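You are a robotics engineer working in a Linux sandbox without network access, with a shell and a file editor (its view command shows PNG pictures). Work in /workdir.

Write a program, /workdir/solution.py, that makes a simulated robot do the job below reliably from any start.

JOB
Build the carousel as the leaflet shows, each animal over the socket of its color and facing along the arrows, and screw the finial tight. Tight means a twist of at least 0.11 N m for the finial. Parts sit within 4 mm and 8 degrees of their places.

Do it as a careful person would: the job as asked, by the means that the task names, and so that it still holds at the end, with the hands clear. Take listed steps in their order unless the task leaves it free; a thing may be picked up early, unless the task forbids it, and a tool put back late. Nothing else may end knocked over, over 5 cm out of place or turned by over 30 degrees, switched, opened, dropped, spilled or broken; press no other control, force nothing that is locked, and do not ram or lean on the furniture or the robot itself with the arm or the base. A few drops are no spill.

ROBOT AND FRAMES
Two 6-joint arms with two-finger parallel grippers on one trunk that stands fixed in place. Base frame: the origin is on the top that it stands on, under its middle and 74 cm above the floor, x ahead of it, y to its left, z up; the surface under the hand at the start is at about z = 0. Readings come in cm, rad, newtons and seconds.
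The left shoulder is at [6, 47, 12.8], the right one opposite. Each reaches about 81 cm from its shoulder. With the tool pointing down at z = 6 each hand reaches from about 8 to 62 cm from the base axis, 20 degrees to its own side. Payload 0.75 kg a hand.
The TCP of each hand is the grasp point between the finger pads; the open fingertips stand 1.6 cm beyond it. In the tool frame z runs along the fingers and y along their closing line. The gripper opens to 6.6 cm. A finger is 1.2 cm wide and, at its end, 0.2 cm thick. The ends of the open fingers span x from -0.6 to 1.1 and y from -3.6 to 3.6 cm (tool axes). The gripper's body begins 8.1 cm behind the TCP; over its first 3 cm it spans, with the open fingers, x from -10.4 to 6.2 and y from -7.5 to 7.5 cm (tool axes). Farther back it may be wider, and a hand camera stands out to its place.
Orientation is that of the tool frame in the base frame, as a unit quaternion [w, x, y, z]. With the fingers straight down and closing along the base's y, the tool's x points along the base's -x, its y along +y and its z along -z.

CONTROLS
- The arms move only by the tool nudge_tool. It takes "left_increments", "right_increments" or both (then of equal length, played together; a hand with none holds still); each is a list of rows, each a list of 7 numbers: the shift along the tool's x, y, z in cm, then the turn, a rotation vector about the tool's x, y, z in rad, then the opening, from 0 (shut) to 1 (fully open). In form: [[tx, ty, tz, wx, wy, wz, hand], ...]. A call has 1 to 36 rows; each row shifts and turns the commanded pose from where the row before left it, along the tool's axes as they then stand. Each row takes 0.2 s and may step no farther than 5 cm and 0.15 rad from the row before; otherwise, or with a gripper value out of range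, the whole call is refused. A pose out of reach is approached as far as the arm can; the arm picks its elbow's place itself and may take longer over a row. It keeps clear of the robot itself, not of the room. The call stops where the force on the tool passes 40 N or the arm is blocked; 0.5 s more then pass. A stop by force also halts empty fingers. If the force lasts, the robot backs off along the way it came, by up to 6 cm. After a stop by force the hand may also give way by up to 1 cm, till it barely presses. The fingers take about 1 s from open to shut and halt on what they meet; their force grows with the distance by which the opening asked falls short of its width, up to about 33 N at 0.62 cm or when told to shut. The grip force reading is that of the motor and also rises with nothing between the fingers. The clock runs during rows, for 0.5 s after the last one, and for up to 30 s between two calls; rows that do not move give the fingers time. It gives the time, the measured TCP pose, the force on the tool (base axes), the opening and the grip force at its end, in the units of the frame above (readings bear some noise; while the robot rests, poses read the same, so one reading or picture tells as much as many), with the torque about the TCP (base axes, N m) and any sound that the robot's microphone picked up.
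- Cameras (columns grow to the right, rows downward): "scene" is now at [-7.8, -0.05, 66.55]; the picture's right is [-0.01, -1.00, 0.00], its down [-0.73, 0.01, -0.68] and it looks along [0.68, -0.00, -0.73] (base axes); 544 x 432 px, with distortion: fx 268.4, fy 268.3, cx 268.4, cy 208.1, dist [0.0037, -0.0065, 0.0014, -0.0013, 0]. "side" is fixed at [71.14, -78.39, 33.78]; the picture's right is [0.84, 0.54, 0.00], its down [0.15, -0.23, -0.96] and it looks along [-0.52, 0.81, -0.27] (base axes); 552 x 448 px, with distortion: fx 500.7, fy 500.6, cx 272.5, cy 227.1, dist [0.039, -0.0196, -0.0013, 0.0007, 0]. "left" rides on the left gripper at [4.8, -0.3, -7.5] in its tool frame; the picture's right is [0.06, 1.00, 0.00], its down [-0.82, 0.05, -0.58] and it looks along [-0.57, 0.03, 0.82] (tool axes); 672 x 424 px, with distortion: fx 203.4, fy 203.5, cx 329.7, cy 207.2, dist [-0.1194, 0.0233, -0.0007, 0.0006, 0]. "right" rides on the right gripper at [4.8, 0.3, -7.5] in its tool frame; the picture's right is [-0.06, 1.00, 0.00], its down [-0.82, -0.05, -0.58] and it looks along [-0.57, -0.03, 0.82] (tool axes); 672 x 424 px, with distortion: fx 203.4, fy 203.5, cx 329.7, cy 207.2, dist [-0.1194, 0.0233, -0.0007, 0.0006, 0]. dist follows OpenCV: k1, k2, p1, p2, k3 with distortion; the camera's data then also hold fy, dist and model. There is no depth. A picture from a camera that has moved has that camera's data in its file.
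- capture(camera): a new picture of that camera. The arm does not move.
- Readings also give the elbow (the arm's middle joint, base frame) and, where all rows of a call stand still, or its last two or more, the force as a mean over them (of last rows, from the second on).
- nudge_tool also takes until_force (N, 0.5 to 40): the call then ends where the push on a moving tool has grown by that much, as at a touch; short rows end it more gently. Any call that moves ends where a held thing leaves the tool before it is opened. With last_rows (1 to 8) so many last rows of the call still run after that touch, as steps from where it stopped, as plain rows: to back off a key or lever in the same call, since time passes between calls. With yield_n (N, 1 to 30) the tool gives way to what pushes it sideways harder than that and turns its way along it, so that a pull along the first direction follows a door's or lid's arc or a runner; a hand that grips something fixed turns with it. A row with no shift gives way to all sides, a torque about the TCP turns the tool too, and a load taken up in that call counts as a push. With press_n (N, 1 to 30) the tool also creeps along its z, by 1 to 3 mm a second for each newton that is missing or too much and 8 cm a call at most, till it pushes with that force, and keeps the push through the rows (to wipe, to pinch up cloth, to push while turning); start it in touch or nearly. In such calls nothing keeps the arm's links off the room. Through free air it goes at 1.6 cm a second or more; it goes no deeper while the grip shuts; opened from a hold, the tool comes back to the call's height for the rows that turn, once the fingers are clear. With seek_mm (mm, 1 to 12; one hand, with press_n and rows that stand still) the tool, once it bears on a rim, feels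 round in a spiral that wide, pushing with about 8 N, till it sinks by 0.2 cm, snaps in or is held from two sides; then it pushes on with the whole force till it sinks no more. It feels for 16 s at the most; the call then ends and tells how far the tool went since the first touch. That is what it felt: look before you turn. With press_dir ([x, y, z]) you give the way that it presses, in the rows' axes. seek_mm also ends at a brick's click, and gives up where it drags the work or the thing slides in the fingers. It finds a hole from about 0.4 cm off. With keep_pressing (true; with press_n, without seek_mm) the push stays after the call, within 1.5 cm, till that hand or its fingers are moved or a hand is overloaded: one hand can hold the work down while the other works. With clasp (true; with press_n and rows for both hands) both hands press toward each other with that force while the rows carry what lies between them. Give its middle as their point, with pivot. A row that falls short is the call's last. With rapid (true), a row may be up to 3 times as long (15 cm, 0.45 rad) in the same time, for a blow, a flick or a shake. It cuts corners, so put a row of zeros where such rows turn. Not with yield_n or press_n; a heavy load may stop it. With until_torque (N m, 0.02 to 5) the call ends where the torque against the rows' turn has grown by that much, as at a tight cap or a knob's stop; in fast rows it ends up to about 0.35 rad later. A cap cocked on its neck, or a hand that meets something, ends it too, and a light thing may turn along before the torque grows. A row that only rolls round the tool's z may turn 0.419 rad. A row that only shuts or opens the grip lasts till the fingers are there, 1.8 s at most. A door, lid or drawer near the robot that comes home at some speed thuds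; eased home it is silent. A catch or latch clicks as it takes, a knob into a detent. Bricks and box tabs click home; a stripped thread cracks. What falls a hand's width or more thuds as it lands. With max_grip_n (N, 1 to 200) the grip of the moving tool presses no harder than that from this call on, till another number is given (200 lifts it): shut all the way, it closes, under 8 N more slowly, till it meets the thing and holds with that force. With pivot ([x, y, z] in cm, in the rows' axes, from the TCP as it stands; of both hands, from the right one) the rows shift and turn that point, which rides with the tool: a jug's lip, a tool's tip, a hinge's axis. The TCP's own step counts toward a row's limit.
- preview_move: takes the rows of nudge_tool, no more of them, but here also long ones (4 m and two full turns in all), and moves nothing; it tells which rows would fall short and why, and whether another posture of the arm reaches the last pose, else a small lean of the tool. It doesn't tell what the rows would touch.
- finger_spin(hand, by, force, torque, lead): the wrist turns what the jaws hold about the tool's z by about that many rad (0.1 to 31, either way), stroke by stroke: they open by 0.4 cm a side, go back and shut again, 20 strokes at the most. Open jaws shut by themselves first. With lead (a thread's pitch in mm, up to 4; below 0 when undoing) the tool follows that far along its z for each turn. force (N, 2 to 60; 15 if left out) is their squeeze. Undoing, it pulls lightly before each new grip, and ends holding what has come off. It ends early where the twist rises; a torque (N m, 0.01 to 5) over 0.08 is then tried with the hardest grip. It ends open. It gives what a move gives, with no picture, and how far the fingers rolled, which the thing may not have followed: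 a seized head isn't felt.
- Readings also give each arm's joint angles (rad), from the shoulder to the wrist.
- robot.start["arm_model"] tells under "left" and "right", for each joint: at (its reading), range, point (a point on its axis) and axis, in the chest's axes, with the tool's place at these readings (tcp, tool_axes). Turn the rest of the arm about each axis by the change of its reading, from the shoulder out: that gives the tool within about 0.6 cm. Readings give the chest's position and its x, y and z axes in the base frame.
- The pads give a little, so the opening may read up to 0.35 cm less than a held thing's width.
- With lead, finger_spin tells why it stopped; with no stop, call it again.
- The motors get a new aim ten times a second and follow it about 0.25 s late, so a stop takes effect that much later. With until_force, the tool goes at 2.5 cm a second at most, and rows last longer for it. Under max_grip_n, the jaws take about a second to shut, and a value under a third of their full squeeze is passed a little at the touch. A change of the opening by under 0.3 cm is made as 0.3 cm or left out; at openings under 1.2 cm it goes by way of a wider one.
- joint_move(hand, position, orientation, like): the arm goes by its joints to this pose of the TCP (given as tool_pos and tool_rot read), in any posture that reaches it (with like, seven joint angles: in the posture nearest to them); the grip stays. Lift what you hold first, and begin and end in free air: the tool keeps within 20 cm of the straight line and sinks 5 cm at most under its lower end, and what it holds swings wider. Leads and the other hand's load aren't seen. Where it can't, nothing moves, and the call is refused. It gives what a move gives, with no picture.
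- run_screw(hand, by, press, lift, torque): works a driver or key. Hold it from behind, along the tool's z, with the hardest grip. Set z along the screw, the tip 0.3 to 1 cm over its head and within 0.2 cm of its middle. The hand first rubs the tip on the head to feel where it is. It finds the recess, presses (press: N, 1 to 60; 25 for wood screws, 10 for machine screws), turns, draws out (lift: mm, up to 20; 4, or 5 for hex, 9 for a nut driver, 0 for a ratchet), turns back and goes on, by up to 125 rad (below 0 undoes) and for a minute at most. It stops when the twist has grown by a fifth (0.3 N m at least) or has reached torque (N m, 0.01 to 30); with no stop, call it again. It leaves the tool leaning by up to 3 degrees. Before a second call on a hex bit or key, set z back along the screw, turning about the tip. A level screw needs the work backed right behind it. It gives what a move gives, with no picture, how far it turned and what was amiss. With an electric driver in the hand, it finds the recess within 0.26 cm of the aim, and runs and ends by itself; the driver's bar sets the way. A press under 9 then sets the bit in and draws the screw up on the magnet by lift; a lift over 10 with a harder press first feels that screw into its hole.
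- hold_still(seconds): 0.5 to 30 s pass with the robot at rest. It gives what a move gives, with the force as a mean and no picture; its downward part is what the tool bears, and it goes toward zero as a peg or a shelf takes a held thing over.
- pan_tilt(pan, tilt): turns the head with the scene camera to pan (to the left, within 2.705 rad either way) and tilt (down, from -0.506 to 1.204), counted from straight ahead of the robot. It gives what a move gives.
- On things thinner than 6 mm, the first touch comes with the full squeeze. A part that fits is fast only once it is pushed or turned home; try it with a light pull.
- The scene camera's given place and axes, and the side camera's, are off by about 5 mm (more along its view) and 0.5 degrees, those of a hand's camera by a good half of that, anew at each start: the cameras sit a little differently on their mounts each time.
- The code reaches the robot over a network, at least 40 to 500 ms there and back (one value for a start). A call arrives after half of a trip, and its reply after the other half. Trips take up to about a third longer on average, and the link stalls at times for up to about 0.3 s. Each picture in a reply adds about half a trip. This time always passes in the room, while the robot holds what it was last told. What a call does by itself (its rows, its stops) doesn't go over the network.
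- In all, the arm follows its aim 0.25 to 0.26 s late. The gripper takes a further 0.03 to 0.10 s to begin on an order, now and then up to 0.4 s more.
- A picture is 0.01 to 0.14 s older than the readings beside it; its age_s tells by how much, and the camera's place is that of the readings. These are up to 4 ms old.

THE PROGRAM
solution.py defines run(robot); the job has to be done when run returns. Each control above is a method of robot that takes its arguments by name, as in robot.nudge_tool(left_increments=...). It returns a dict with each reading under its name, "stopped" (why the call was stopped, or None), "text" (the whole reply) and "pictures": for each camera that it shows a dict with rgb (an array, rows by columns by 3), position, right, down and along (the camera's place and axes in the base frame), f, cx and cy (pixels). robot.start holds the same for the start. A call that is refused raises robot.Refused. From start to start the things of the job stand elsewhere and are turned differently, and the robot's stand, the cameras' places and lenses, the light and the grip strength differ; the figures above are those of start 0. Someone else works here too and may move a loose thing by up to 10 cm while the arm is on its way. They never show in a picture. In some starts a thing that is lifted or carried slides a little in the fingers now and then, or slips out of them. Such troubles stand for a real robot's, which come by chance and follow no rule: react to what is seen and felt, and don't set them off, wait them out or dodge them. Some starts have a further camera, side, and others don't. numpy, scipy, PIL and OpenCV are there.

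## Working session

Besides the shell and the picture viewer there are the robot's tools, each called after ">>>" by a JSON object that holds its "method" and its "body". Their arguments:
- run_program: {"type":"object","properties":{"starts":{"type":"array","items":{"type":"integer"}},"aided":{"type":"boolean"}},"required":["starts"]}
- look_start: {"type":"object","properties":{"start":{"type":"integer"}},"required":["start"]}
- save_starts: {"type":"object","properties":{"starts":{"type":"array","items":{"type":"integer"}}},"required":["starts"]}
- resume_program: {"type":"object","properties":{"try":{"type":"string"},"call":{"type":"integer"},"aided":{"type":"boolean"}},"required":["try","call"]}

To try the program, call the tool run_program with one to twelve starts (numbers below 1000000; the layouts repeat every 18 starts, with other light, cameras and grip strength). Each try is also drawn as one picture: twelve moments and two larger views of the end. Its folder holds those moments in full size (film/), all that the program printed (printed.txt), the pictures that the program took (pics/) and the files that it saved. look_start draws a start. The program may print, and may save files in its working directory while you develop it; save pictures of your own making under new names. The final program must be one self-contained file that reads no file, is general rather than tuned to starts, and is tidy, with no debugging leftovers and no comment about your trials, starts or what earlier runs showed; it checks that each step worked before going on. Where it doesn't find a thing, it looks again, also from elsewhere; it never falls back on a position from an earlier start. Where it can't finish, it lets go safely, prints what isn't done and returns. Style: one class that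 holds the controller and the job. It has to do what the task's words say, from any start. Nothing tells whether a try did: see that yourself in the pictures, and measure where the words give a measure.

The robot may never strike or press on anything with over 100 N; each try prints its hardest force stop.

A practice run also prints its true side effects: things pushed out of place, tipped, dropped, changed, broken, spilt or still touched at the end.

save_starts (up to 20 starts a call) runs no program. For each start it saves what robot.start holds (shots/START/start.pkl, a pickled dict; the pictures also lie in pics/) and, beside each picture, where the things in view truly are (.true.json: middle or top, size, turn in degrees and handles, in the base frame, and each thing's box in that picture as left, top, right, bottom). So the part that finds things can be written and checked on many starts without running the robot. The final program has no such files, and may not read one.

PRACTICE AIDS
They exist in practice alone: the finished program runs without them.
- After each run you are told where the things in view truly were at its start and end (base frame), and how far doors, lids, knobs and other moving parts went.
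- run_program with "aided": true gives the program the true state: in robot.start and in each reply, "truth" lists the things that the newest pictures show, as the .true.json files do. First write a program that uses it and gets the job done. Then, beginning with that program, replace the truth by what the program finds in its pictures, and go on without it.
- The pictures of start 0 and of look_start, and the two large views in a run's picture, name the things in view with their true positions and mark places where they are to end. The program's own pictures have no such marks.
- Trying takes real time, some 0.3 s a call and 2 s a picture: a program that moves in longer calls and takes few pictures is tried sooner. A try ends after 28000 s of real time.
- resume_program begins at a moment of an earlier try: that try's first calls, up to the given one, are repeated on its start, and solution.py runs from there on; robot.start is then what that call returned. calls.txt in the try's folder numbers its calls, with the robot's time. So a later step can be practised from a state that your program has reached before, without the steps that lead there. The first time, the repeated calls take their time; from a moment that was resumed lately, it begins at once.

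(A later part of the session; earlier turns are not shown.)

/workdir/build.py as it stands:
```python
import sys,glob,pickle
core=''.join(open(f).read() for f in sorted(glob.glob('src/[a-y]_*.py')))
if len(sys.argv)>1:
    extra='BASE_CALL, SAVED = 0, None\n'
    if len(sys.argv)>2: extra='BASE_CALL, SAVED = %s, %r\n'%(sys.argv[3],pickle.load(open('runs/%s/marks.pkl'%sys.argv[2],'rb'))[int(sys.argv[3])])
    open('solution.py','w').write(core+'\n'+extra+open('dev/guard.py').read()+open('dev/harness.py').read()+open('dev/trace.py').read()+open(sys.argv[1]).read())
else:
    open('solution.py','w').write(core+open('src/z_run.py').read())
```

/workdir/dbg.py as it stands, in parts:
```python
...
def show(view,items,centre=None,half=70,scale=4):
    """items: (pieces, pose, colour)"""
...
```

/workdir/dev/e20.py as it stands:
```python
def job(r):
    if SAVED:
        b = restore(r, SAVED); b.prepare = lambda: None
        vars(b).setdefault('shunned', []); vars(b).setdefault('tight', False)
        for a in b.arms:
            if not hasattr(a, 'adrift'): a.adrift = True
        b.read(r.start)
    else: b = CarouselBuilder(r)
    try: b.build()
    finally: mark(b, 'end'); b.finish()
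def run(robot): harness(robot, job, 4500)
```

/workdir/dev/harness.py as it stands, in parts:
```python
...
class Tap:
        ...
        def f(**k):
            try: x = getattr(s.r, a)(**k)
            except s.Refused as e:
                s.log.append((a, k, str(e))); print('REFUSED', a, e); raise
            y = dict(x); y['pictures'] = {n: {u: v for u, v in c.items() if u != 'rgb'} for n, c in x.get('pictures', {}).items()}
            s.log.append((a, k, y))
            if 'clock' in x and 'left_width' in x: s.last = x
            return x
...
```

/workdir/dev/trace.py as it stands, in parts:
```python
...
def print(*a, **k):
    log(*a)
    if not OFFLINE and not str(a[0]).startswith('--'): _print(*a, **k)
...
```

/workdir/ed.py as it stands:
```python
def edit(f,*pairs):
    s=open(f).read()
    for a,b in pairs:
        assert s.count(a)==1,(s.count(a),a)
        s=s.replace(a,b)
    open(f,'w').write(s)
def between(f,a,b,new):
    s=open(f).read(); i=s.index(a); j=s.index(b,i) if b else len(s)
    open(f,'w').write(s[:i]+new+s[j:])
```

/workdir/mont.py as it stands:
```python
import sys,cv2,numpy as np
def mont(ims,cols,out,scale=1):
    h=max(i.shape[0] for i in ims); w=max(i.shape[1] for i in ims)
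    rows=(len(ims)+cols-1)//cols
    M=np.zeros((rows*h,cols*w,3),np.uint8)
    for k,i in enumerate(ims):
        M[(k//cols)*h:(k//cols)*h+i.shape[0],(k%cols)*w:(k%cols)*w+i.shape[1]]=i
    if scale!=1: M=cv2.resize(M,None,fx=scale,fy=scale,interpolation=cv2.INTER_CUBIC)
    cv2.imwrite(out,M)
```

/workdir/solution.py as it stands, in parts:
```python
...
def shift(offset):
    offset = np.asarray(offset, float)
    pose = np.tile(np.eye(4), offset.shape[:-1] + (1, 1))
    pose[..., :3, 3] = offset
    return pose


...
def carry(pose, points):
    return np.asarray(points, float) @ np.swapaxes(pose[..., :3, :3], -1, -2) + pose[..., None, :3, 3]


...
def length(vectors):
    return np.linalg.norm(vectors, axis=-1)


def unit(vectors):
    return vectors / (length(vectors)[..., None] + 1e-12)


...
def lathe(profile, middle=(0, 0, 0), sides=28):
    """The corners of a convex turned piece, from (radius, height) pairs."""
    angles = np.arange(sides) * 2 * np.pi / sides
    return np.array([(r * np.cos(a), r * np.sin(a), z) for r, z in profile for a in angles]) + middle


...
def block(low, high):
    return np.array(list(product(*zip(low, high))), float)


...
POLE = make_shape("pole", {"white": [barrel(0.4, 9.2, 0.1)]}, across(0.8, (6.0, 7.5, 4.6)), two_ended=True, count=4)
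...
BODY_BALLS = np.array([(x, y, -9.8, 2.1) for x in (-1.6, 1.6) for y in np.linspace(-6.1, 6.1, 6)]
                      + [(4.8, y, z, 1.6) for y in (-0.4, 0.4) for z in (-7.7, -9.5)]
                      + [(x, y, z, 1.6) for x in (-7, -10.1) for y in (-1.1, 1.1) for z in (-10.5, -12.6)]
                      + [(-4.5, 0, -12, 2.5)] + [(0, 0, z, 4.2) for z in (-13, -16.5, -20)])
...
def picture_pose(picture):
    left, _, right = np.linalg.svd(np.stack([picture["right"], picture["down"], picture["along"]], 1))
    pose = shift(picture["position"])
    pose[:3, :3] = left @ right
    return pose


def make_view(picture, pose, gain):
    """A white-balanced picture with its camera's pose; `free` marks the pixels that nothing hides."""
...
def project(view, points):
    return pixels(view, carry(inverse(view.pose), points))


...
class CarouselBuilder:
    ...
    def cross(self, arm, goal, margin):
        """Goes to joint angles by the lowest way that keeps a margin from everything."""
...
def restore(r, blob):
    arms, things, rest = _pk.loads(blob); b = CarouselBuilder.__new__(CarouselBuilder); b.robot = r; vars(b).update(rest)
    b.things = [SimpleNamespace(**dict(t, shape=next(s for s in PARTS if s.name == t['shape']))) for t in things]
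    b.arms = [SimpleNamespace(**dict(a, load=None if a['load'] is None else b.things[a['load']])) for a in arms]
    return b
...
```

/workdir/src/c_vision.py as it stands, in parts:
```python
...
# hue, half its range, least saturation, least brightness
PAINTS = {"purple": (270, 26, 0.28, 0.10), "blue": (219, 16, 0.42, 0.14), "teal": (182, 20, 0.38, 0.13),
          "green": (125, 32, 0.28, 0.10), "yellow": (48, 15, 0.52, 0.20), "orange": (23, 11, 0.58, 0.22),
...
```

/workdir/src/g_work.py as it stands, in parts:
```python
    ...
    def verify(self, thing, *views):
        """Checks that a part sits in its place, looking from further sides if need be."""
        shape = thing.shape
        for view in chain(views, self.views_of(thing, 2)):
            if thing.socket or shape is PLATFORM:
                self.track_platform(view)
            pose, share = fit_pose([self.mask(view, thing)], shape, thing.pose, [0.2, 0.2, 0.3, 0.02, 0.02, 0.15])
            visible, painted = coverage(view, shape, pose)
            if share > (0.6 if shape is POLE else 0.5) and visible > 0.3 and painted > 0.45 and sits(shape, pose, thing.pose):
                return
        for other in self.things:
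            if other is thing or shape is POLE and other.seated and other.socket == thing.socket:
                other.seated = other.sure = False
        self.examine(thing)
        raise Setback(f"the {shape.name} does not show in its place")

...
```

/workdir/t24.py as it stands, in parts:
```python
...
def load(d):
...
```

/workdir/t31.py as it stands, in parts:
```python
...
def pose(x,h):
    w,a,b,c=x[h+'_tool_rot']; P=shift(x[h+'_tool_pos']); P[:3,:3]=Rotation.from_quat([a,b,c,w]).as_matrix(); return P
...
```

View /workdir/v/a.png

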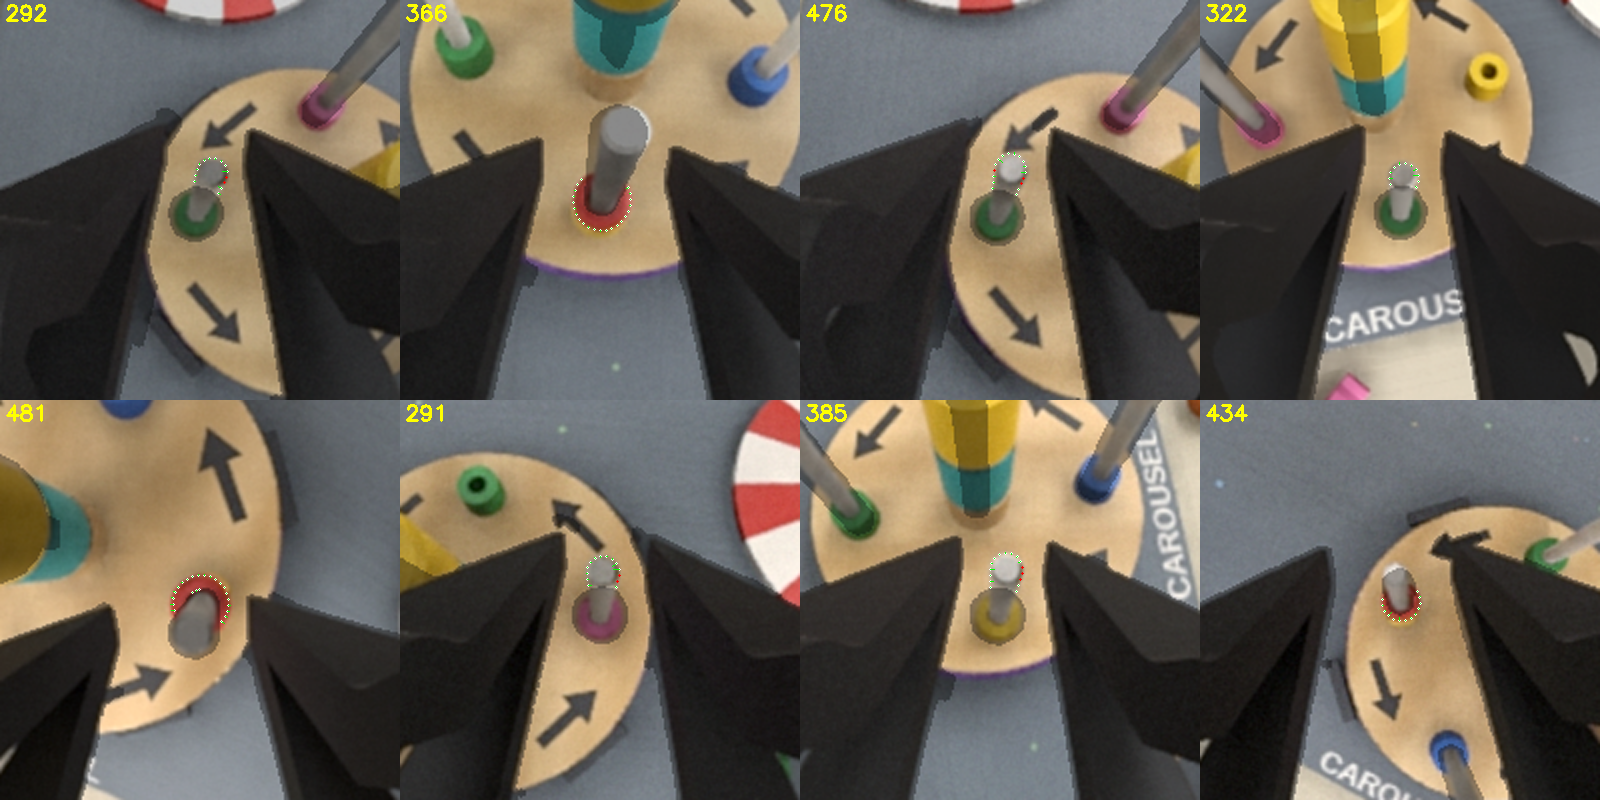

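```bash
cd /workdir; python3 - <<'E'
from ed import *
edit('src/g_work.py',('share > (0.6 if shape is POLE else 0.5) and visible > 0.3 and painted > 0.45','share > 0.45 and visible > 0.2 and painted > 0.45'))
edit('src/c_vision.py',('"teal": (182, 20, 0.38, 0.13)','"teal": (173, 27, 0.22, 0.10)'))
E
python3 build.py dev/e20.py; time python3 t35.py 022_start0 022_start4 022_start9 022_start3 022_start12 022_start16 | grep -E 'teal|short|mean' | cut -c1-400
```

```text
t0 teal drum  | 149 0.89 0/0 z3 | 151 0.89 1/0 z1 | 153 0.87 1/1 z1 | 160 0.90 3/4 z1
t0 short bead | 346 0.73 1/1 z1 | 349 0.73 0/1 z-0 | 351 0.66 1/2 z1 | 362 0.43 3/5 z1
t0 short bead | 448 0.67 1/1 z0 | 451 0.76 1/1 z0 | 457 0.78 0/1 z0 | 483 0.51 2/3 z1
t4 teal drum  | 147 0.95 1/1 z-1 | 149 0.63 2/1 z-2 | 151 0.70 2/3 z-1 | 172 0.88 7/7 z-1 | 174 0.88 6/6 z-1 | 223 0.89 8/9 z-1 | 225 0.90 8/8 z-1 | 274 0.86 6/6 z-2 | 276 0.88 6/6 z-1 | 320 0.92 7/7 z-1
t4 teal drum  | 336 0.89 1/0 z-1 | 338 0.88 1/2 z-0 | 341 0.89 1/1 z0 | 349 0.91 1/1 z-0
t4 short bead | 529 0.69 1/1 z-1 | 531 0.68 0/1 z-0 | 533 0.59 0/0 z-0 | 543 0.50 6/3 z-1
t9 teal drum  | 128 0.88 1/1 z2 | 130 0.91 0/1 z0 | 132 0.91 0/1 z1 | 140 0.78 2/3 z-0
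t9 short bead | 322 0.70 4/6 z1 | 325 0.70 2/3 z1 | 330 0.69 1/1 z1 | 342 0.47 2/2 z2
t9 short bead | 446 0.65 1/0 z0 | 448 0.59 0/0 z-0 | 450 0.56 1/0 z0 | 459 0.55 11/22 z0
t3 teal drum  | 163 0.86 2/2 z-0 | 166 0.93 1/1 z0 | 168 0.94 0/0 z-0 | 175 0.91 2/2 z0
t3 short bead | 340 0.68 0/0 z-1 | 342 0.67 3/1 z-1 | 344 0.60 1/2 z-0 | 362 0.35 3/1 z-1
12 teal drum  | 168 0.96 0/1 z1 | 170 0.88 1/1 z1 | 172 0.84 0/1 z1 | 194 0.92 3/4 z1 | 196 0.94 1/2 z1 | 210 0.94 4/4 z1
12 short bead | 388 0.70 1/1 z-1 | 390 0.71 1/1 z1 | 392 0.64 1/0 z1 | 400 0.48 2/2 z1
12 short bead | 462 0.74 1/1 z-0 | 464 0.66 1/0 z1 | 466 0.67 0/0 z1 | 477 0.51 2/2 z1
16 teal drum  | 134 0.93 1/1 z2 | 137 0.85 1/1 z0 | 139 0.92 4/4 z1 | 162 0.87 4/5 z0 | 164 0.87 6/7 z0 | 190 0.78 3/1 z-1
16 short bead | 407 0.79 0/0 z-1 | 409 0.71 1/2 z1 | 412 0.71 0/1 z0 | 430 0.58 2/3 z1
16 short bead | 525 0.78 1/2 z0 | 528 0.78 1/2 z1 | 531 0.72 0/1 z1 | 545 0.56 1/2 z2
259 mean [1.92 0.81 0.76] lean>3: 11 z>2.5: 5
real	0m26.615s
user	0m23.562s
sys	0m3.265s
```

```bash
cd /workdir; python3 t35.py 022_start9:446,450,459 022_start3:344,362 022_start4:533,543 022_start0:362 q; sed -n '/-- short bead yellow call 315/,$p' runs/022_start3/trace.txt | cut -c1-220 | head -70
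```

```text
171 mean [2.64 0.82 0.75] lean>3: 11 z>2.5: 5
-- short bead yellow call 315 t 525.8
 sweep 316
 examine 321 short bead -> short bead [-17.7 -35.4 -0.1] lean 0
 examine 325 short bead -> short bead [7.3 -38.7 1.3] lean 0
 examine 329 long bead -> long bead [-11.8 -31.9 1.2] lean 0
 plan right cost 2.4 w 1.9 tilt 15 at [-17.7 -35.4 -0.1] lean 0 
  feel 340 [2.1 0.7 0.1 -0.1 -0.5 -0.0] sh 0.68 w 1.68
-- short bead yellow call 340 t 567.6
  feel 342 [-0.1 0.1 0.4 0.1 -1.5 0.0] sh 0.67 w 1.68
  platform [-5.8 0.7 -2.7] 
  mouth [-0.7 -0.2 -0.0] sh 0.76
  feel 344 [-0.1 -0.0 0.1 0.0 -0.3 0.0] sh 0.60 w 1.68
  feel 362 [-0.1 -0.1 -0.1 0.0 0.5 0.0] sh 0.35 w 1.68
  enter True [0.0 0.8 -1.9] [1.1 -0.9 -6.9] [0.5 -1.7 -14.2]
  release 363 [-0.72 -6.25 5.79] F [2 2 7]
  platform [-7.2 0.6 -2.6] 
  verify short bead [0.0 0.6 -0.8 0.1 -0.0 -0.3] sh 0.89 cov [0.26 0.64]
  platform [-6.9 -0.7 -1.3] 
  verify short bead [0.2 -0.2 0.2 -0.0 0.0 0.8] sh 0.94 cov [0.18 0.62]
  platform [-7.1 -0.3 -2.6] 
  verify short bead [0.2 1.0 0.4 -0.0 -0.0 -1.4] sh 0.95 cov [0.19 0.58]
 examine 378 short bead -> short bead [-1.1 -6.3 6.2] lean 50
Setback: the short bead does not show in its place
-- short bead yellow call 379 t 634.0
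 sweep 380
 examine 386 duck -> None [6.5 -4.8 1.2] lean 0
 examine 393 finial -> None [2.0 -6.0 1.2] lean 0
 plan right cost 4.7 w 1.9 tilt 52 at [-1.1 -6.3 6.2] lean 50 
  feel 409 [-1.8 0.5 -0.8 0.0 -0.4 0.0] sh 0.24 w 1.79
-- short bead yellow call 409 t 687.8
  feel 411 [0.2 -0.0 -0.8 0.0 1.0 0.0] sh 0.39 w 1.79
  platform [-3.4 -0.3 -4.8] 
  mouth [-0.5 0.5 -0.0] sh 0.63
  feel 413 [0.3 -0.0 -0.8 0.0 1.0 0.0] sh 0.36 w 1.79
  enter False [-0.1 -1.0 -2.8] [-0.8 -0.4 -2.8] [0.4 0.2 -2.6] [0.0 1.1 -2.8]
Setback: the short bead does not go in
-- short bead yellow call 432 t 733.9
  feel 434 [3.1 0.2 -0.2 0.0 1.9 0.0] sh 0.24 w 1.67
  platform [-4.4 -0.1 -3.5] 
  mouth [-1.0 -0.3 -0.0] sh 0.57
  feel 437 [0.4 0.0 -0.9 -0.0 2.0 -0.0] sh 0.39 w 1.67
  enter False [0.3 1.2 0.0] [0.9 1.0 0.4] [-0.9 1.5 0.2] [1.0 1.5 -0.2] [-1.0 -0.4 -0.4] [-0.3 1.2 -0.3] [-0.5 -0.7 -0.2]
Setback: the short bead does not go in
-- short bead yellow call 472 t 805.1
  feel 474 [0.6 0.0 -0.4 0.0 2.1 -0.0] sh 0.34 w 1.67
  platform [-5.4 0.0 -3.5] 
  mouth [-0.4 -0.6 -0.0] sh 0.58
  feel 476 [0.1 -0.1 -0.1 -0.1 1.0 -0.1] sh 0.39 w 1.67
  enter False [0.4 1.8 0.3] [1.4 0.6 0.4] [-3.2 0.0 0.3] [0.6 2.2 0.4] [-1.9 -1.9 0.4] [0.2 -3.1 -5.9] [0.6 -1.9 -6.7] [-1.2 1.6 -4.9] [-1.4 2.3 -6.6]
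Setback: the short bead does not go in
-- short bead yellow call 509 t 871.3
  feel 512 [0.1 0.3 -0.0 0.0 1.2 0.0] sh 0.42 w 1.67
  platform [-6.1 -1.2 -3.4] 
  mouth [-0.5 -1.1 -0.0] sh 0.86
  feel 515 [0.2 0.1 -0.3 0.0 0.2 0.0] sh 0.41 w 1.67
  enter False [-0.9 -0.7 -3.7] [-0.2 -1.0 -6.1] [1.4 1.2 -5.8] [1.9 1.5 -6.4] [-2.1 -1.0 -6.5] [-1.3 -1.2 -6.7] [-2.4 1.3 -4.9] [-1.0 2.0 -6.3] [0.3 -2.7 -4.3] [1.0 -2.0 -6.3] [3.2 -0.9 -5.9] [4.3 0.0 -6.8]
Setback: the short bead does not go in
-- short bead yellow call 556 t 953.5
  feel 558 [0.2 -0.3 -0.5 -0.1 -0.5 -0.0] sh 0.44 w 1.67
  release 560 [-24.94 -15.30 0.86] F [-2 -11 24]
 examine 566 short bead -> short bead [-24.4 -14.8 -0.0] lean 0
-- short bead yellow call 566 t 975.0
 sweep 567
 plan right cost 2.3 w 1.9 tilt 15 at [-24.4 -14.8 -0.0] lean 0 
  feel 575 [-0.8 0.6 -0.1 -0.0 -1.0 0.0] sh 0.68 w 1.77
-- short bead yellow call 575 t 987.6
  feel 577 [-0.1 0.1 0.2 0.1 -0.4 0.0] sh 0.61 w 1.77
  platform [-4.2 -0.4 -3.0] 
  mouth [-0.4 -0.5 -0.0] sh 0.84
  feel 579 [-0.1 0.1 0.2 0.1 -0.3 0.0] sh 0.54 w 1.77
```

View /workdir/v/a.png

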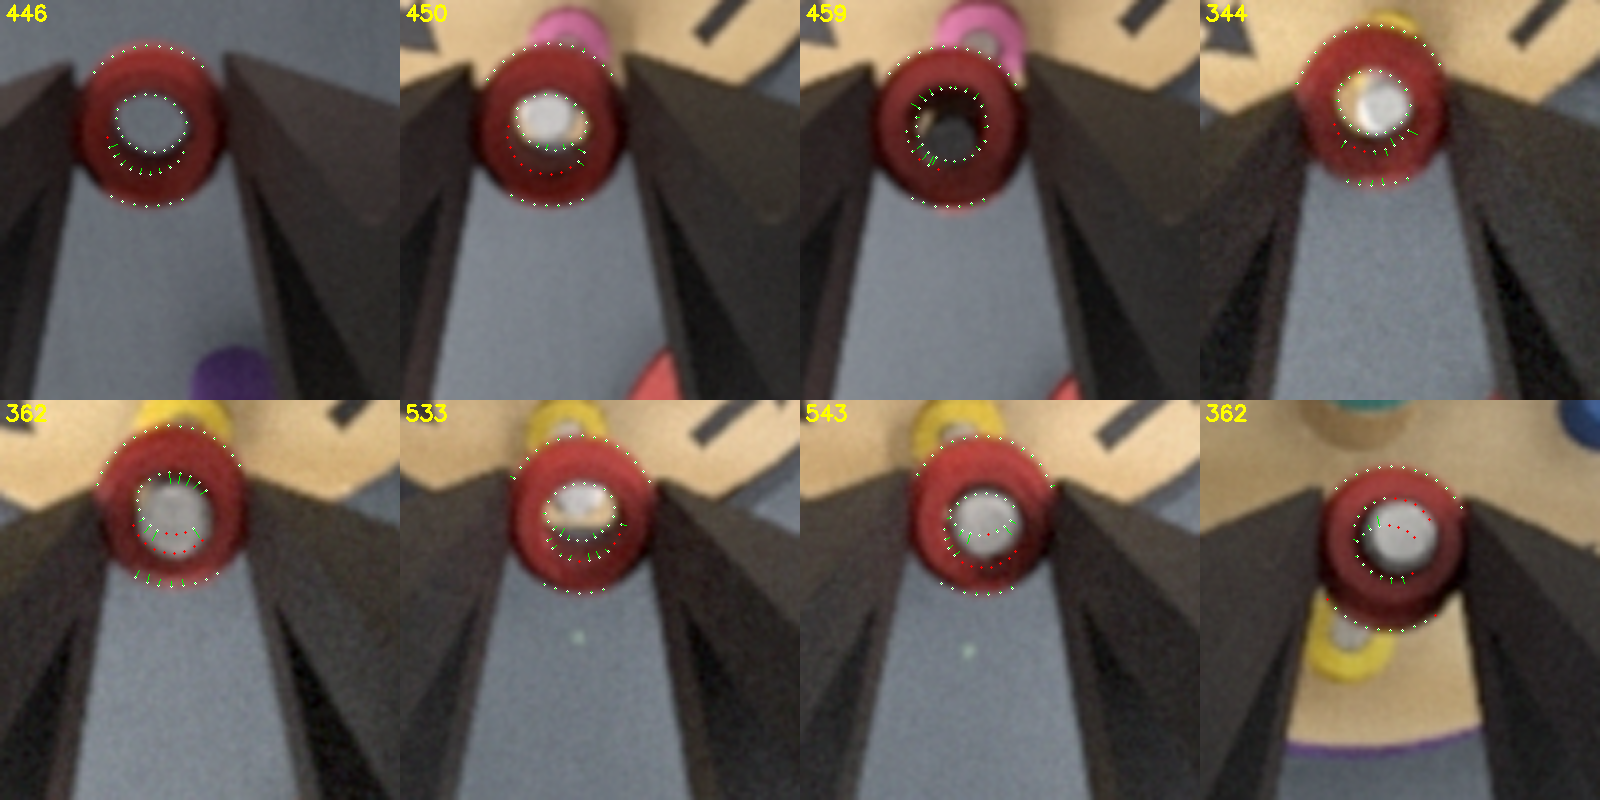

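```bash
cd /workdir; for s in 0 12 3 4 9 16; do echo == $s; grep -n -B7 -A2 'arm stopped' runs/022_start$s/trace.txt | cut -c1-200 | head -48; done; cat t27.py
```

```text
== 0
197- sweep 654
198- examine 660 short bead -> None [1.4 0.8 1.2] lean 0
199- sweep 662
200- examine 668 short bead -> None [1.1 3.8 1.2] lean 0
201- sweep 670
202- sweep 672
203- sweep 674
204:Setback: the right arm stopped: stopped in row 10 (right hand): the force on the tool passed its limit at 40 N (the readings are from after the stop); the commanded pose is now the measured one
205-  anchor 677 stopped in row 10 (right hand): the force on the tool passed its limit 
206--- short bead yellow call 678 t 1248.3
--
451- sweep 1780
452- sweep 1782
453- examine 1788 short bead -> None [-4.7 -22.6 1.2] lean 0
454- examine 1794 short bead -> None [-0.9 -25.5 1.2] lean 0
455- examine 1803 short bead -> short bead [-0.4 6.3 7.5] lean 90
456- plan left cost 10.0 w 1.9 tilt 52 at [-0.4 6.3 7.5] lean 90 rest [3.5 17.5 1.2]
457-  feel 1815 [5.4 0.3 3.5 -0.1 -0.2 0.0] sh 0.24 w 1.70
458:Setback: the left arm stopped: stopped in row 9 (left hand): the held thing left the tool; the commanded pose is now the measured one
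459-  anchor 1817 stopped in row 9 (left hand): the held thing left the tool; the comman 
460--- short bead yellow call 1818 t 3661.8
== 12
162-  platform [3.5 0.2 -1.9] 
163-  verify short bead [0.4 1.2 1.8 0.0 0.0 0.3] sh 0.78 cov [0.18 0.60]
164-  platform [3.6 -0.2 -1.2] 
165-  verify short bead [0.7 0.5 1.1 -0.1 0.0 0.7] sh 0.66 cov [0.17 0.72]
166- examine 493 short bead -> None [0.4 -5.9 6.0] lean 0
167-Setback: the short bead does not show in its place
168--- short bead yellow call 494 t 828.8
169:Setback: the right arm stopped: stopped in row 22 (right hand): the force on the tool passed its limit at 40 N (the readings are from after the stop); the commanded pose is now the measured one
170-  anchor 497 stopped in row 22 (right hand): the force on the tool passed its limit 
171--- short bead yellow call 498 t 836.7
== 3
226-  platform [-1.1 -0.1 -2.3] 
227-  mouth [2.4 2.6 0.0] sh 0.46
228-  feel 758 [-0.1 -0.0 0.2 0.0 1.6 0.0] sh 0.41 w 1.67
229-  enter False [0.3 0.9 1.1] [2.3 1.6 -5.1] [2.2 1.9 -5.6] [-2.1 -0.7 -2.9] [-2.4 3.4 1.0] [-0.2 -2.4 -4.2] [-1.1 -2.3 -5.6] [2.1 -1.1 -4.7] [1.9 0.3 -5.3]
230-Setback: the short bead does not go in
231--- short bead yellow call 792 t 1391.9
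232-  feel 794 [0.0 0.0 0.1 -0.0 0.8 -0.0] sh 0.54 w 1.67
233:Setback: the right arm stopped: stopped in row 1 (right hand): the force on the tool passed its limit at 40 N (the readings are from after the stop); the commanded pose is now the measured one
234-  anchor 799 stopped in row 1 (right hand): the force on the tool passed its limit  
235--- short bead yellow call 800 t 1403.0
236-  feel 802 [-0.0 -0.0 -0.0 0.0 0.2 -0.0] sh 0.59 w 1.67
237:Setback: the right arm stopped: stopped in row 1 (right hand): the force on the tool passed its limit at 41 N (the readings are from after the stop); the commanded pose is now the measured one
238-  anchor 806 stopped in row 1 (right hand): the force on the tool passed its limit  
239--- short bead yellow call 807 t 1410.2
== 4
== 9
== 16
# log listing: python3 t27.py RUN a b
import pickle,sys,numpy as np
from scipy.spatial.transform import Rotation as R
np.set_printoptions(precision=2,suppress=True,linewidth=200)
st,log=pickle.load(open('runs/%s/log.pkl'%sys.argv[1],'rb')); base=int(sys.argv[4]) if len(sys.argv)>4 else 0
for i,(n,k,x) in enumerate(log,1+base):
    if not int(sys.argv[2])<=i<=int(sys.argv[3]): continue
    if isinstance(x,str): print(i,n,x); continue
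    if n=='capture': print(i,'capture',k); continue
    h='left' if 'left_increments' in k or k.get('hand')=='left' else 'right'
    print(i,n[:6],h[0],len(k.get(h+'_increments',[])),'t%.0f'%x['clock'],np.array(x[h+'_tool_pos']),'F',np.array(x[h+'_force']).round(0),'T',np.array(x[h+'_torque']),'w %.2f g %.0f'%(x[h+'_width'],x[h+'_finger_force']),x['stopped'] or '',x.get('sound',''), x['text'][:150] if 'out of' in x['text'] or 'short' in x['text'] else '')
```

```bash
cd /workdir; python3 t27.py 022_start0 672 678 | cut -c1-200; echo; python3 t27.py 022_start12 490 499| cut -c1-200; echo;  python3 t27.py 022_start3 786 808| cut -c1-200; python3 - <<'E'
import pickle,numpy as np
np.set_printoptions(precision=2,suppress=True,linewidth=200)
for r,cs in (('022_start0',(675,676,677)),('022_start12',(495,496,497)),('022_start3',(795,796,797,798))):
    st,log=pickle.load(open('runs/%s/log.pkl'%r,'rb'))
    for c in cs:
        n,k,x=log[c-1]
        if 'right_joint angles' in x: print(r,c,n,np.array(x['right_joint angles']),np.array(x['right_elbow']),np.array(x['right_tool_rot']))
E
```

```text
672 capture {'camera': 'left'}
673 nudge_ l 9 t1239 [25.29  7.48 16.02] F [-5.  6. -1.] T [ 0.09  0.02 -0.12] w 6.58 g 0   
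674 capture {'camera': 'left'}
675 nudge_ l 16 t1243 [27.31 46.35 26.17] F [4. 1. 2.] T [-0.07 -0.21  0.  ] w 6.58 g 0   
676 nudge_ r 10 t1246 [ 36.72 -17.24   7.49] F [ 5.  4. -4.] T [ 0.11 -0.15 -0.15] w 6.58 g 0 stopped in row 10 (right hand): the force on the tool passed its limit at 40 N (the readings are from afte
677 joint_ r 0 t1247 [ 36.58 -17.27   7.49] F [-2. -2. -2.] T [ 0.05 -0.11 -0.07] w 6.58 g 0   
678 nudge_ r 3 t1248 [ 36.8  -17.15  10.18] F [-0.  1. -5.] T [ 0.11 -0.14 -0.04] w 6.58 g 0   

490 nudge_ r 7 t822 [33.89 -5.91 12.32] F [ 6.  6. -1.] T [-0.1   0.05  0.12] w 6.56 g 0   
491 capture {'camera': 'right'}
492 nudge_ r 17 t827 [29.83 -2.79 11.91] F [-2. -7.  0.] T [0.2  0.13 0.13] w 6.56 g 0   
493 capture {'camera': 'right'}
494 nudge_ r 3 t829 [29.79 -2.89 14.41] F [ 0.  0. -5.] T [ 0.13 -0.01  0.15] w 6.56 g 0   
495 capture {'camera': 'scene'}
496 nudge_ r 22 t835 [ 44.87 -18.37   8.76] F [-2. -3. -0.] T [ 0.15 -0.1   0.12] w 6.56 g 0 stopped in row 22 (right hand): the force on the tool passed its limit at 40 N (the readings are from after
497 joint_ r 0 t836 [ 44.96 -18.37   8.81] F [2. 4. 0.] T [-0.11  0.15 -0.17] w 6.56 g 0   
498 nudge_ r 3 t837 [ 44.92 -18.46  11.34] F [ 0.  1. -5.] T [ 0.1  -0.13  0.11] w 6.56 g 0   
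499 capture {'camera': 'scene'}

786 nudge_ r 5 t1381 [34.94 -1.8  15.15] F [-2. -2.  2.] T [ 0.07 -0.03 -0.17] w 1.67 g 22   
787 nudge_ r 5 t1383 [35.12 -1.93 14.86] F [-2. -0.  0.] T [ 0.12 -0.05 -0.17] w 1.67 g 22   
788 nudge_ r 4 t1384 [35.08 -1.87 14.91] F [-4. -2.  1.] T [ 0.08 -0.06 -0.16] w 1.67 g 22   
789 nudge_ r 4 t1386 [35.11 -1.85 14.52] F [-3. -2.  4.] T [ 0.01 -0.06 -0.13] w 1.67 g 22   
790 nudge_ r 2 t1387 [35.1  -1.72 14.46] F [-4. -4.  9.] T [-0.01  0.1   0.04] w 1.67 g 22   
791 nudge_ r 16 t1391 [35.12 -1.87 14.6 ] F [-2. -2.  3.] T [-0.11 -0.02  0.09] w 1.67 g 22   
792 nudge_ r 3 t1392 [35.24 -1.77 16.92] F [ 1.  2. -6.] T [ 0.13 -0.03 -0.14] w 1.67 g 22   
793 nudge_ r 18 t1396 [ 10.06 -11.02   6.61] F [ 1. -0.  3.] T [-0.03  0.11  0.2 ] w 1.67 g 22   
794 capture {'camera': 'right'}
795 nudge_ r 5 t1398 [ 10.09 -11.06   2.83] F [-2. -3. 15.] T [-0.98 -1.74 -0.2 ] w 1.67 g 22   
796 nudge_ r 1 t1399 [ 10.09 -11.07   2.76] F [-6. -5. 26.] T [-1.61 -2.88 -0.62] w 1.67 g 22   
797 nudge_ r 1 t1400 [ 10.1  -11.05   2.73] F [ -8. -10.  37.] T [-2.35 -4.12 -0.84] w 1.67 g 22   
798 nudge_ r 1 t1401 [ 10.16 -10.97   2.78] F [-1. -1.  2.] T [-0.23 -0.57 -0.15] w 1.67 g 22 stopped in row 1 (right hand): the force on the tool passed its limit at 40 N (the readings are from after
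799 joint_ r 0 t1402 [ 10.11 -11.05   2.81] F [-4.  4. 22.] T [-1.54 -3.06 -0.66] w 1.67 g 22   
800 nudge_ r 3 t1403 [ 10.46 -11.91   4.01] F [-1.  1. -6.] T [ 0.02 -0.12 -0.14] w 1.67 g 22   
801 nudge_ r 1 t1404 [ 10.75 -11.37   6.09] F [-1.  1. -4.] T [ 0.01 -0.01 -0.02] w 1.67 g 22   
802 capture {'camera': 'right'}
803 nudge_ r 6 t1406 [ 10.54 -11.2    2.72] F [-1. -6. 18.] T [-1.3  -1.93 -0.12] w 1.67 g 22   
804 nudge_ r 1 t1407 [ 10.62 -11.13   2.67] F [ -7. -15.  24.] T [-1.53 -3.1  -1.57] w 1.67 g 22   
805 nudge_ r 1 t1408 [ 10.63 -11.04   2.7 ] F [1. 1. 2.] T [-0.27 -0.37  0.04] w 1.67 g 22 stopped in row 1 (right hand): the force on the tool passed its limit at 41 N (the readings are from after th
806 joint_ r 0 t1409 [ 10.62 -11.04   2.68] F [-2. -8. 16.] T [-0.95 -1.81 -0.69] w 1.67 g 22   
807 nudge_ r 3 t1410 [ 10.24 -11.18   4.43] F [ 0.  0. -5.] T [ 0.07 -0.14 -0.19] w 1.67 g 22   
808 nudge_ r 1 t1411 [ 10.1  -11.22   6.16] F [-0. -0. -6.] T [ 0.07 -0.11 -0.19] w 1.67 g 21   
022_start0 675 nudge_tool [ 0.02 -0.72  0.    2.14 -0.04  1.31  0.01] [ -9.19 -47.3   39.31] [ 0.2  -0.    0.98 -0.02]
022_start0 676 nudge_tool [0.62 0.16 0.   1.98 0.5  0.72 0.41] [ 14.59 -40.78  41.49] [0.02 0.06 0.97 0.23]
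022_start0 677 joint_move [0.62 0.16 0.   1.98 0.49 0.73 0.42] [ 14.59 -40.78  41.49] [0.02 0.06 0.97 0.23]
022_start12 496 nudge_tool [ 0.82  0.33  0.    1.71 -0.61  0.89  2.97] [ 16.41 -35.92  39.31] [0.21 0.76 0.59 0.17]
022_start12 497 joint_move [ 0.82  0.33  0.    1.71 -0.61  0.89  2.98] [ 16.41 -35.92  39.31] [0.21 0.76 0.59 0.18]
022_start3 795 nudge_tool [1.02 0.3  0.   2.18 1.08 1.03 0.73] [ 13.61 -34.39  39.61] [-0.4   0.21  0.88  0.12]
022_start3 796 nudge_tool [1.03 0.3  0.   2.18 1.08 1.03 0.73] [ 13.61 -34.39  39.61] [-0.4   0.21  0.88  0.12]
022_start3 797 nudge_tool [1.03 0.3  0.   2.18 1.08 1.03 0.74] [ 13.61 -34.39  39.61] [-0.4   0.21  0.88  0.12]
022_start3 798 nudge_tool [1.03 0.3  0.   2.18 1.08 1.03 0.74] [ 13.61 -34.39  39.61] [-0.4   0.22  0.88  0.12]
```

```bash
cd /workdir; ls runs/022_start0 runs/022_start0/film | head -40; python3 - <<'E'
import pickle,numpy as np,glob
np.set_printoptions(precision=1,suppress=True,linewidth=200)
for r,cs in (('022_start0',(674,679)),('022_start12',(495,499))):
    st,log=pickle.load(open('runs/%s/log.pkl'%r,'rb'))
    for c in cs:
        n,k,x=log[c-1]
        print(r,c,[(t['name'],list(np.round(np.array(t['centre'])-[34.5,4.5,0],1).tolist())) for t in x.get('truth',[]) if t['centre'][1]<-5])
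import solution as S
for r,c in (('022_start0',678),('022_start12',494)):
    M=pickle.load(open('runs/%s/marks.pkl'%r,'rb')); b=S.restore(None,M[c])
    print([(t.shape.name,t.sure,t.pose[:3,3].round(1).tolist()) for t in b.things if not t.seated])
E
ls runs/022_start3/pics | tail -8
```

```text
runs/022_start0:
calls.txt
film
film.png
log.pkl
marks.pkl
pics
printed.txt
solution.py
trace.txt
views.pkl

runs/022_start0/film:
00_0s.png
01_188s.png
02_568s.png
03_945s.png
04_1489s.png
05_1932s.png
06_2422s.png
07_2874s.png
08_3278s.png
09_3660s.png
10_3837s.png
11_4055s.png
022_start0 674 [('striped canopy', [3.4, -23.6, 3.3]), ('crown ring', [20.1, -35.1, 1.1]), ('wooden duck', [-1.9, -39.8, 3.1]), ('long bead', [-13.4, -11.5, 1.4])]
022_start0 679 [('striped canopy', [3.6, -23.4, 3.3]), ('crown ring', [20.1, -35.1, 1.1]), ('wooden duck', [-1.9, -39.8, 3.1]), ('long bead', [-13.4, -11.5, 1.4])]
022_start12 495 [('striped canopy', [9.0, -22.0, 3.3]), ('crown ring', [14.7, -39.2, 1.8]), ('wooden duck', [-13.5, -24.7, 2.5]), ('long bead', [-17.7, -19.3, 1.4])]
022_start12 499 [('striped canopy', [9.1, -21.9, 3.3]), ('crown ring', [14.7, -39.2, 1.8]), ('wooden duck', [-13.5, -24.7, 2.5]), ('long bead', [-17.7, -19.3, 1.4])]
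[('whale', True, [-5.1, 25.6, 1.4]), ('rabbit', True, [-10.0, 35.0, 1.4]), ('snail', False, [-13.7, -41.8, 0.0]), ('long bead', False, [-13.3, -11.1, 0.0]), ('finial', False, [-10.6, -17.6, 1.2]), ('short bead', False, [1.4, -17.5, 1.2]), ('short bead', False, [-2.5, -20.2, 1.2])]
[('rabbit', True, [-15.8, 6.1, 0.1]), ('duck', False, [-3.0, -4.6, 1.2]), ('duck', False, [-2.9, 4.6, 1.2]), ('snail', True, [-16.0, -35.3, -0.0]), ('finial', False, [3.1, -6.3, 1.2]), ('whale', False, [14.6, -39.2, 1.2]), ('long bead', False, [-18.0, -19.3, 0.0]), ('duck', False, [-13.2, -24.8, 0.0])]
883_right.json
883_right.png
890_right.json
890_right.png
892_right.json
892_right.png
894_right.json
894_right.png
```

```bash
cd /workdir; ls runs/022_start3/film; python3 - <<'E'
import cv2,numpy as np,glob
a=cv2.imread('runs/022_start3/pics/802_right.png'); b=cv2.imread('start0/pics/000_side.png'); f=sorted(glob.glob('runs/022_start3/film/*'))
c=cv2.imread(f[-3]); print(a.shape,b.shape,c.shape)
H=600; r=lambda i:cv2.resize(i,(int(i.shape[1]*H/i.shape[0]),H))
cv2.imwrite('v/a.png',np.hstack([r(b),r(c)]))
E
```

```text
00_0s.png
01_48s.png
02_103s.png
03_171s.png
04_265s.png
05_381s.png
06_584s.png
07_706s.png
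08_879s.png
09_1047s.png
10_1236s.png
11_1467s.png[ WARN:0@0.010] global loadsave.cpp:275 findDecoder imread_('runs/022_start3/pics/802_right.png'): can't open/read file: check file path/integrity
Traceback (most recent call last):
  File "<stdin>", line 3, in <module>
AttributeError: 'NoneType' object has no attribute 'shape'
```

View /workdir/v/a.png

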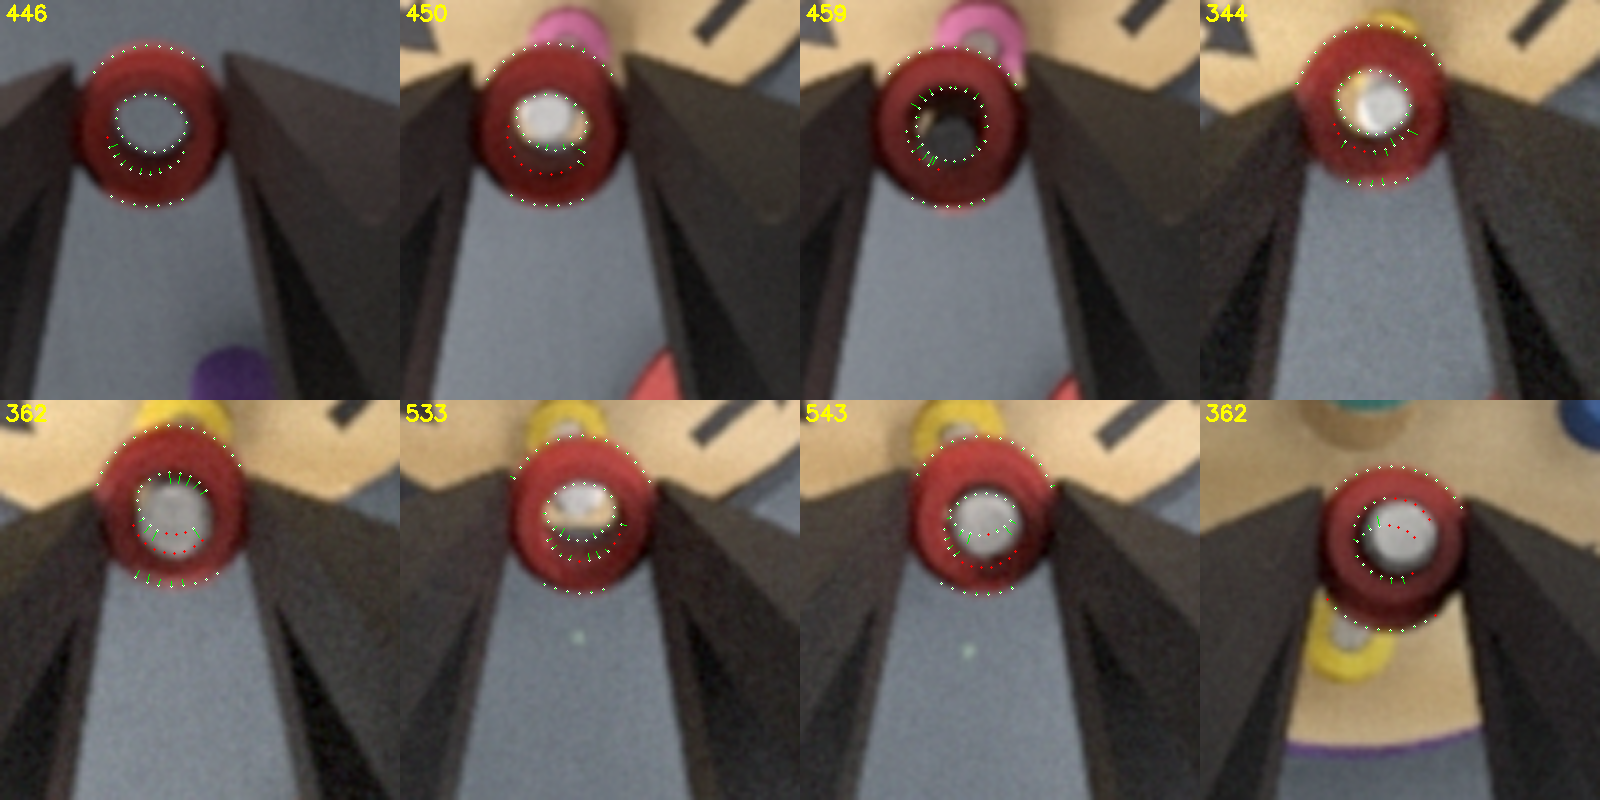

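```bash
cd /workdir; python3 - <<'E'
import cv2,numpy as np,glob
b=cv2.imread('start0/pics/000_side.png'); f=sorted(glob.glob('runs/022_start3/film/*'))
c=cv2.imread(f[-1]); print(b.shape,c.shape)
H=620; r=lambda i:cv2.resize(i,(int(i.shape[1]*H/i.shape[0]),H))
cv2.imwrite('v/a.png',np.hstack([r(b),r(c)]))
E
```

```text
(448, 552, 3) (400, 640, 3)
```

View /workdir/v/a.png

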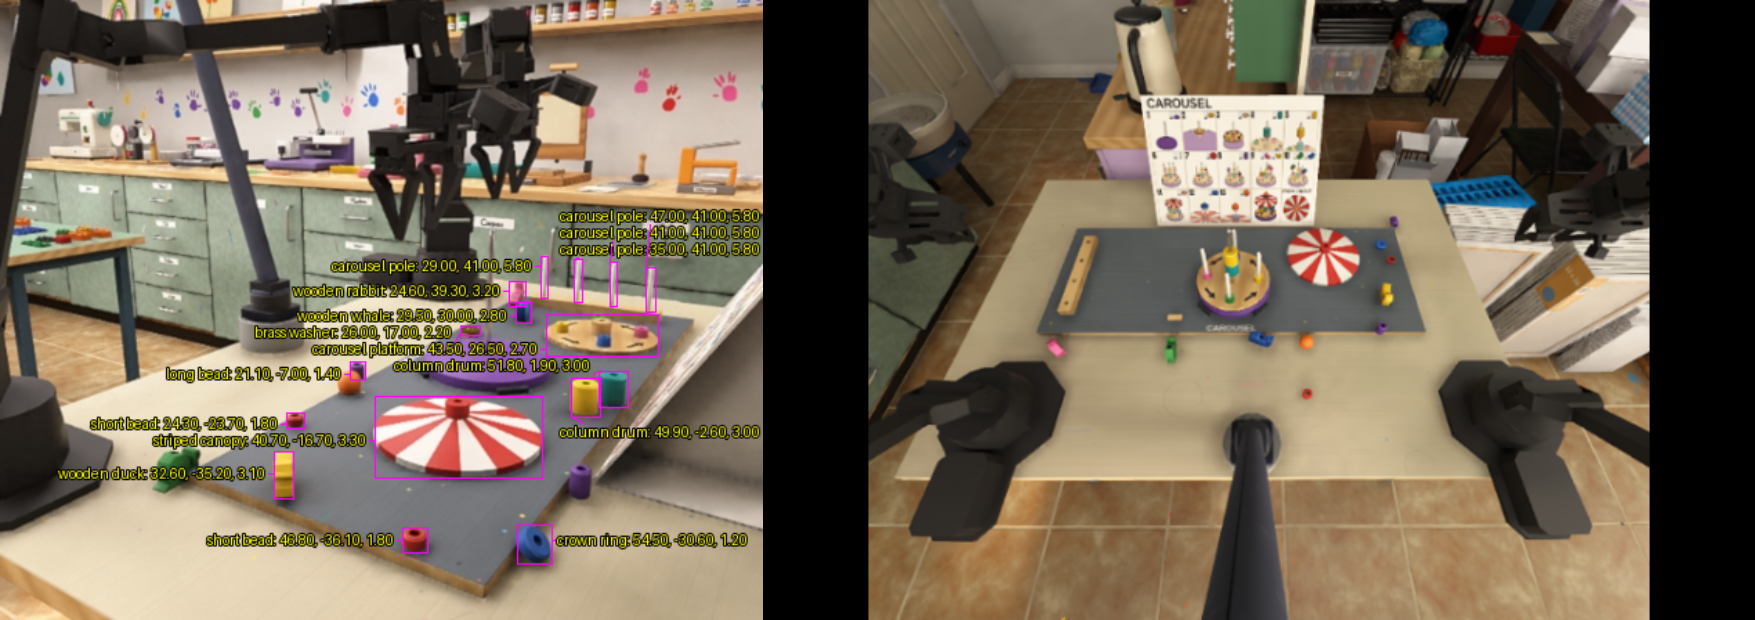

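```bash
cd /workdir; python3 - <<'E'
import pickle,numpy as np,json,cv2
from solution import *
st,log=pickle.load(open('runs/022_start3/log.pkl','rb'))
for c in (797,804):
    x=log[c-1][2]; w,a,b,d=x['right_tool_rot']; P=shift(x['right_tool_pos']); P[:3,:3]=Rotation.from_quat([a,b,d,w]).as_matrix()
    B=BODY_BALLS; p=carry(P,B[:,:3]); o=np.argsort(length(p[:,:2])-B[:,3])[:4]; print(np.c_[B[o],p[o],length(p[o,:2])-B[o,3]]); print('lowest',(p[:,2]-B[:,3]).min(), p[(p[:,2]-B[:,3]).argmin()])
    F=np.array(x['right_force']); T=np.array(x['right_torque'])*100; print('line of action through',P[:3,3]+np.cross(F,T)/F.dot(F),'dir',unit(F))
s=pickle.load(open('shots/0/start.pkl','rb'))['pictures']['side']; v=make_view(s,picture_pose(s),np.ones(3))
from dbg import show
im=show(v,[([lathe([(6,0),(6,3)])],np.eye(4),(0,255,0)),([block((-8,-3,0),(3,3,70))],np.eye(4),(0,255,255)),([lathe([(5.5,0),(5.5,6)])],np.eye(4),(255,0,255))],project(v,[(0,0,10)])[0],80,5)
cv2.imwrite('v/a.png',im)
E
```

```text
[[  4.8    0.4   -7.7    1.6   12.44 -12.29  11.42  15.89]
 [  4.8   -0.4   -7.7    1.6   12.05 -13.    11.38  16.13]
 [  4.8    0.4   -9.5    1.6   13.6  -12.99  12.6   17.21]
 [  4.8   -0.4   -9.5    1.6   13.22 -13.69  12.57  17.43]]
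lowest 0.3748924973327008 [ 22.38 -18.93   1.97]
line of action through [ 20.7  -17.22   3.34] dir [-0.2  -0.25  0.95]
[[  4.8    0.4   -7.7    1.6   12.98 -12.24  11.37  16.25]
 [  4.8   -0.4   -7.7    1.6   12.58 -12.94  11.35  16.45]
 [  4.8    0.4   -9.5    1.6   14.14 -12.94  12.56  17.57]
 [  4.8   -0.4   -9.5    1.6   13.74 -13.64  12.54  17.76]]
lowest 0.4123103194120388 [ 22.66 -19.38   2.01]
line of action through [ 22.14 -16.72   2.49] dir [-0.23 -0.51  0.83]
```

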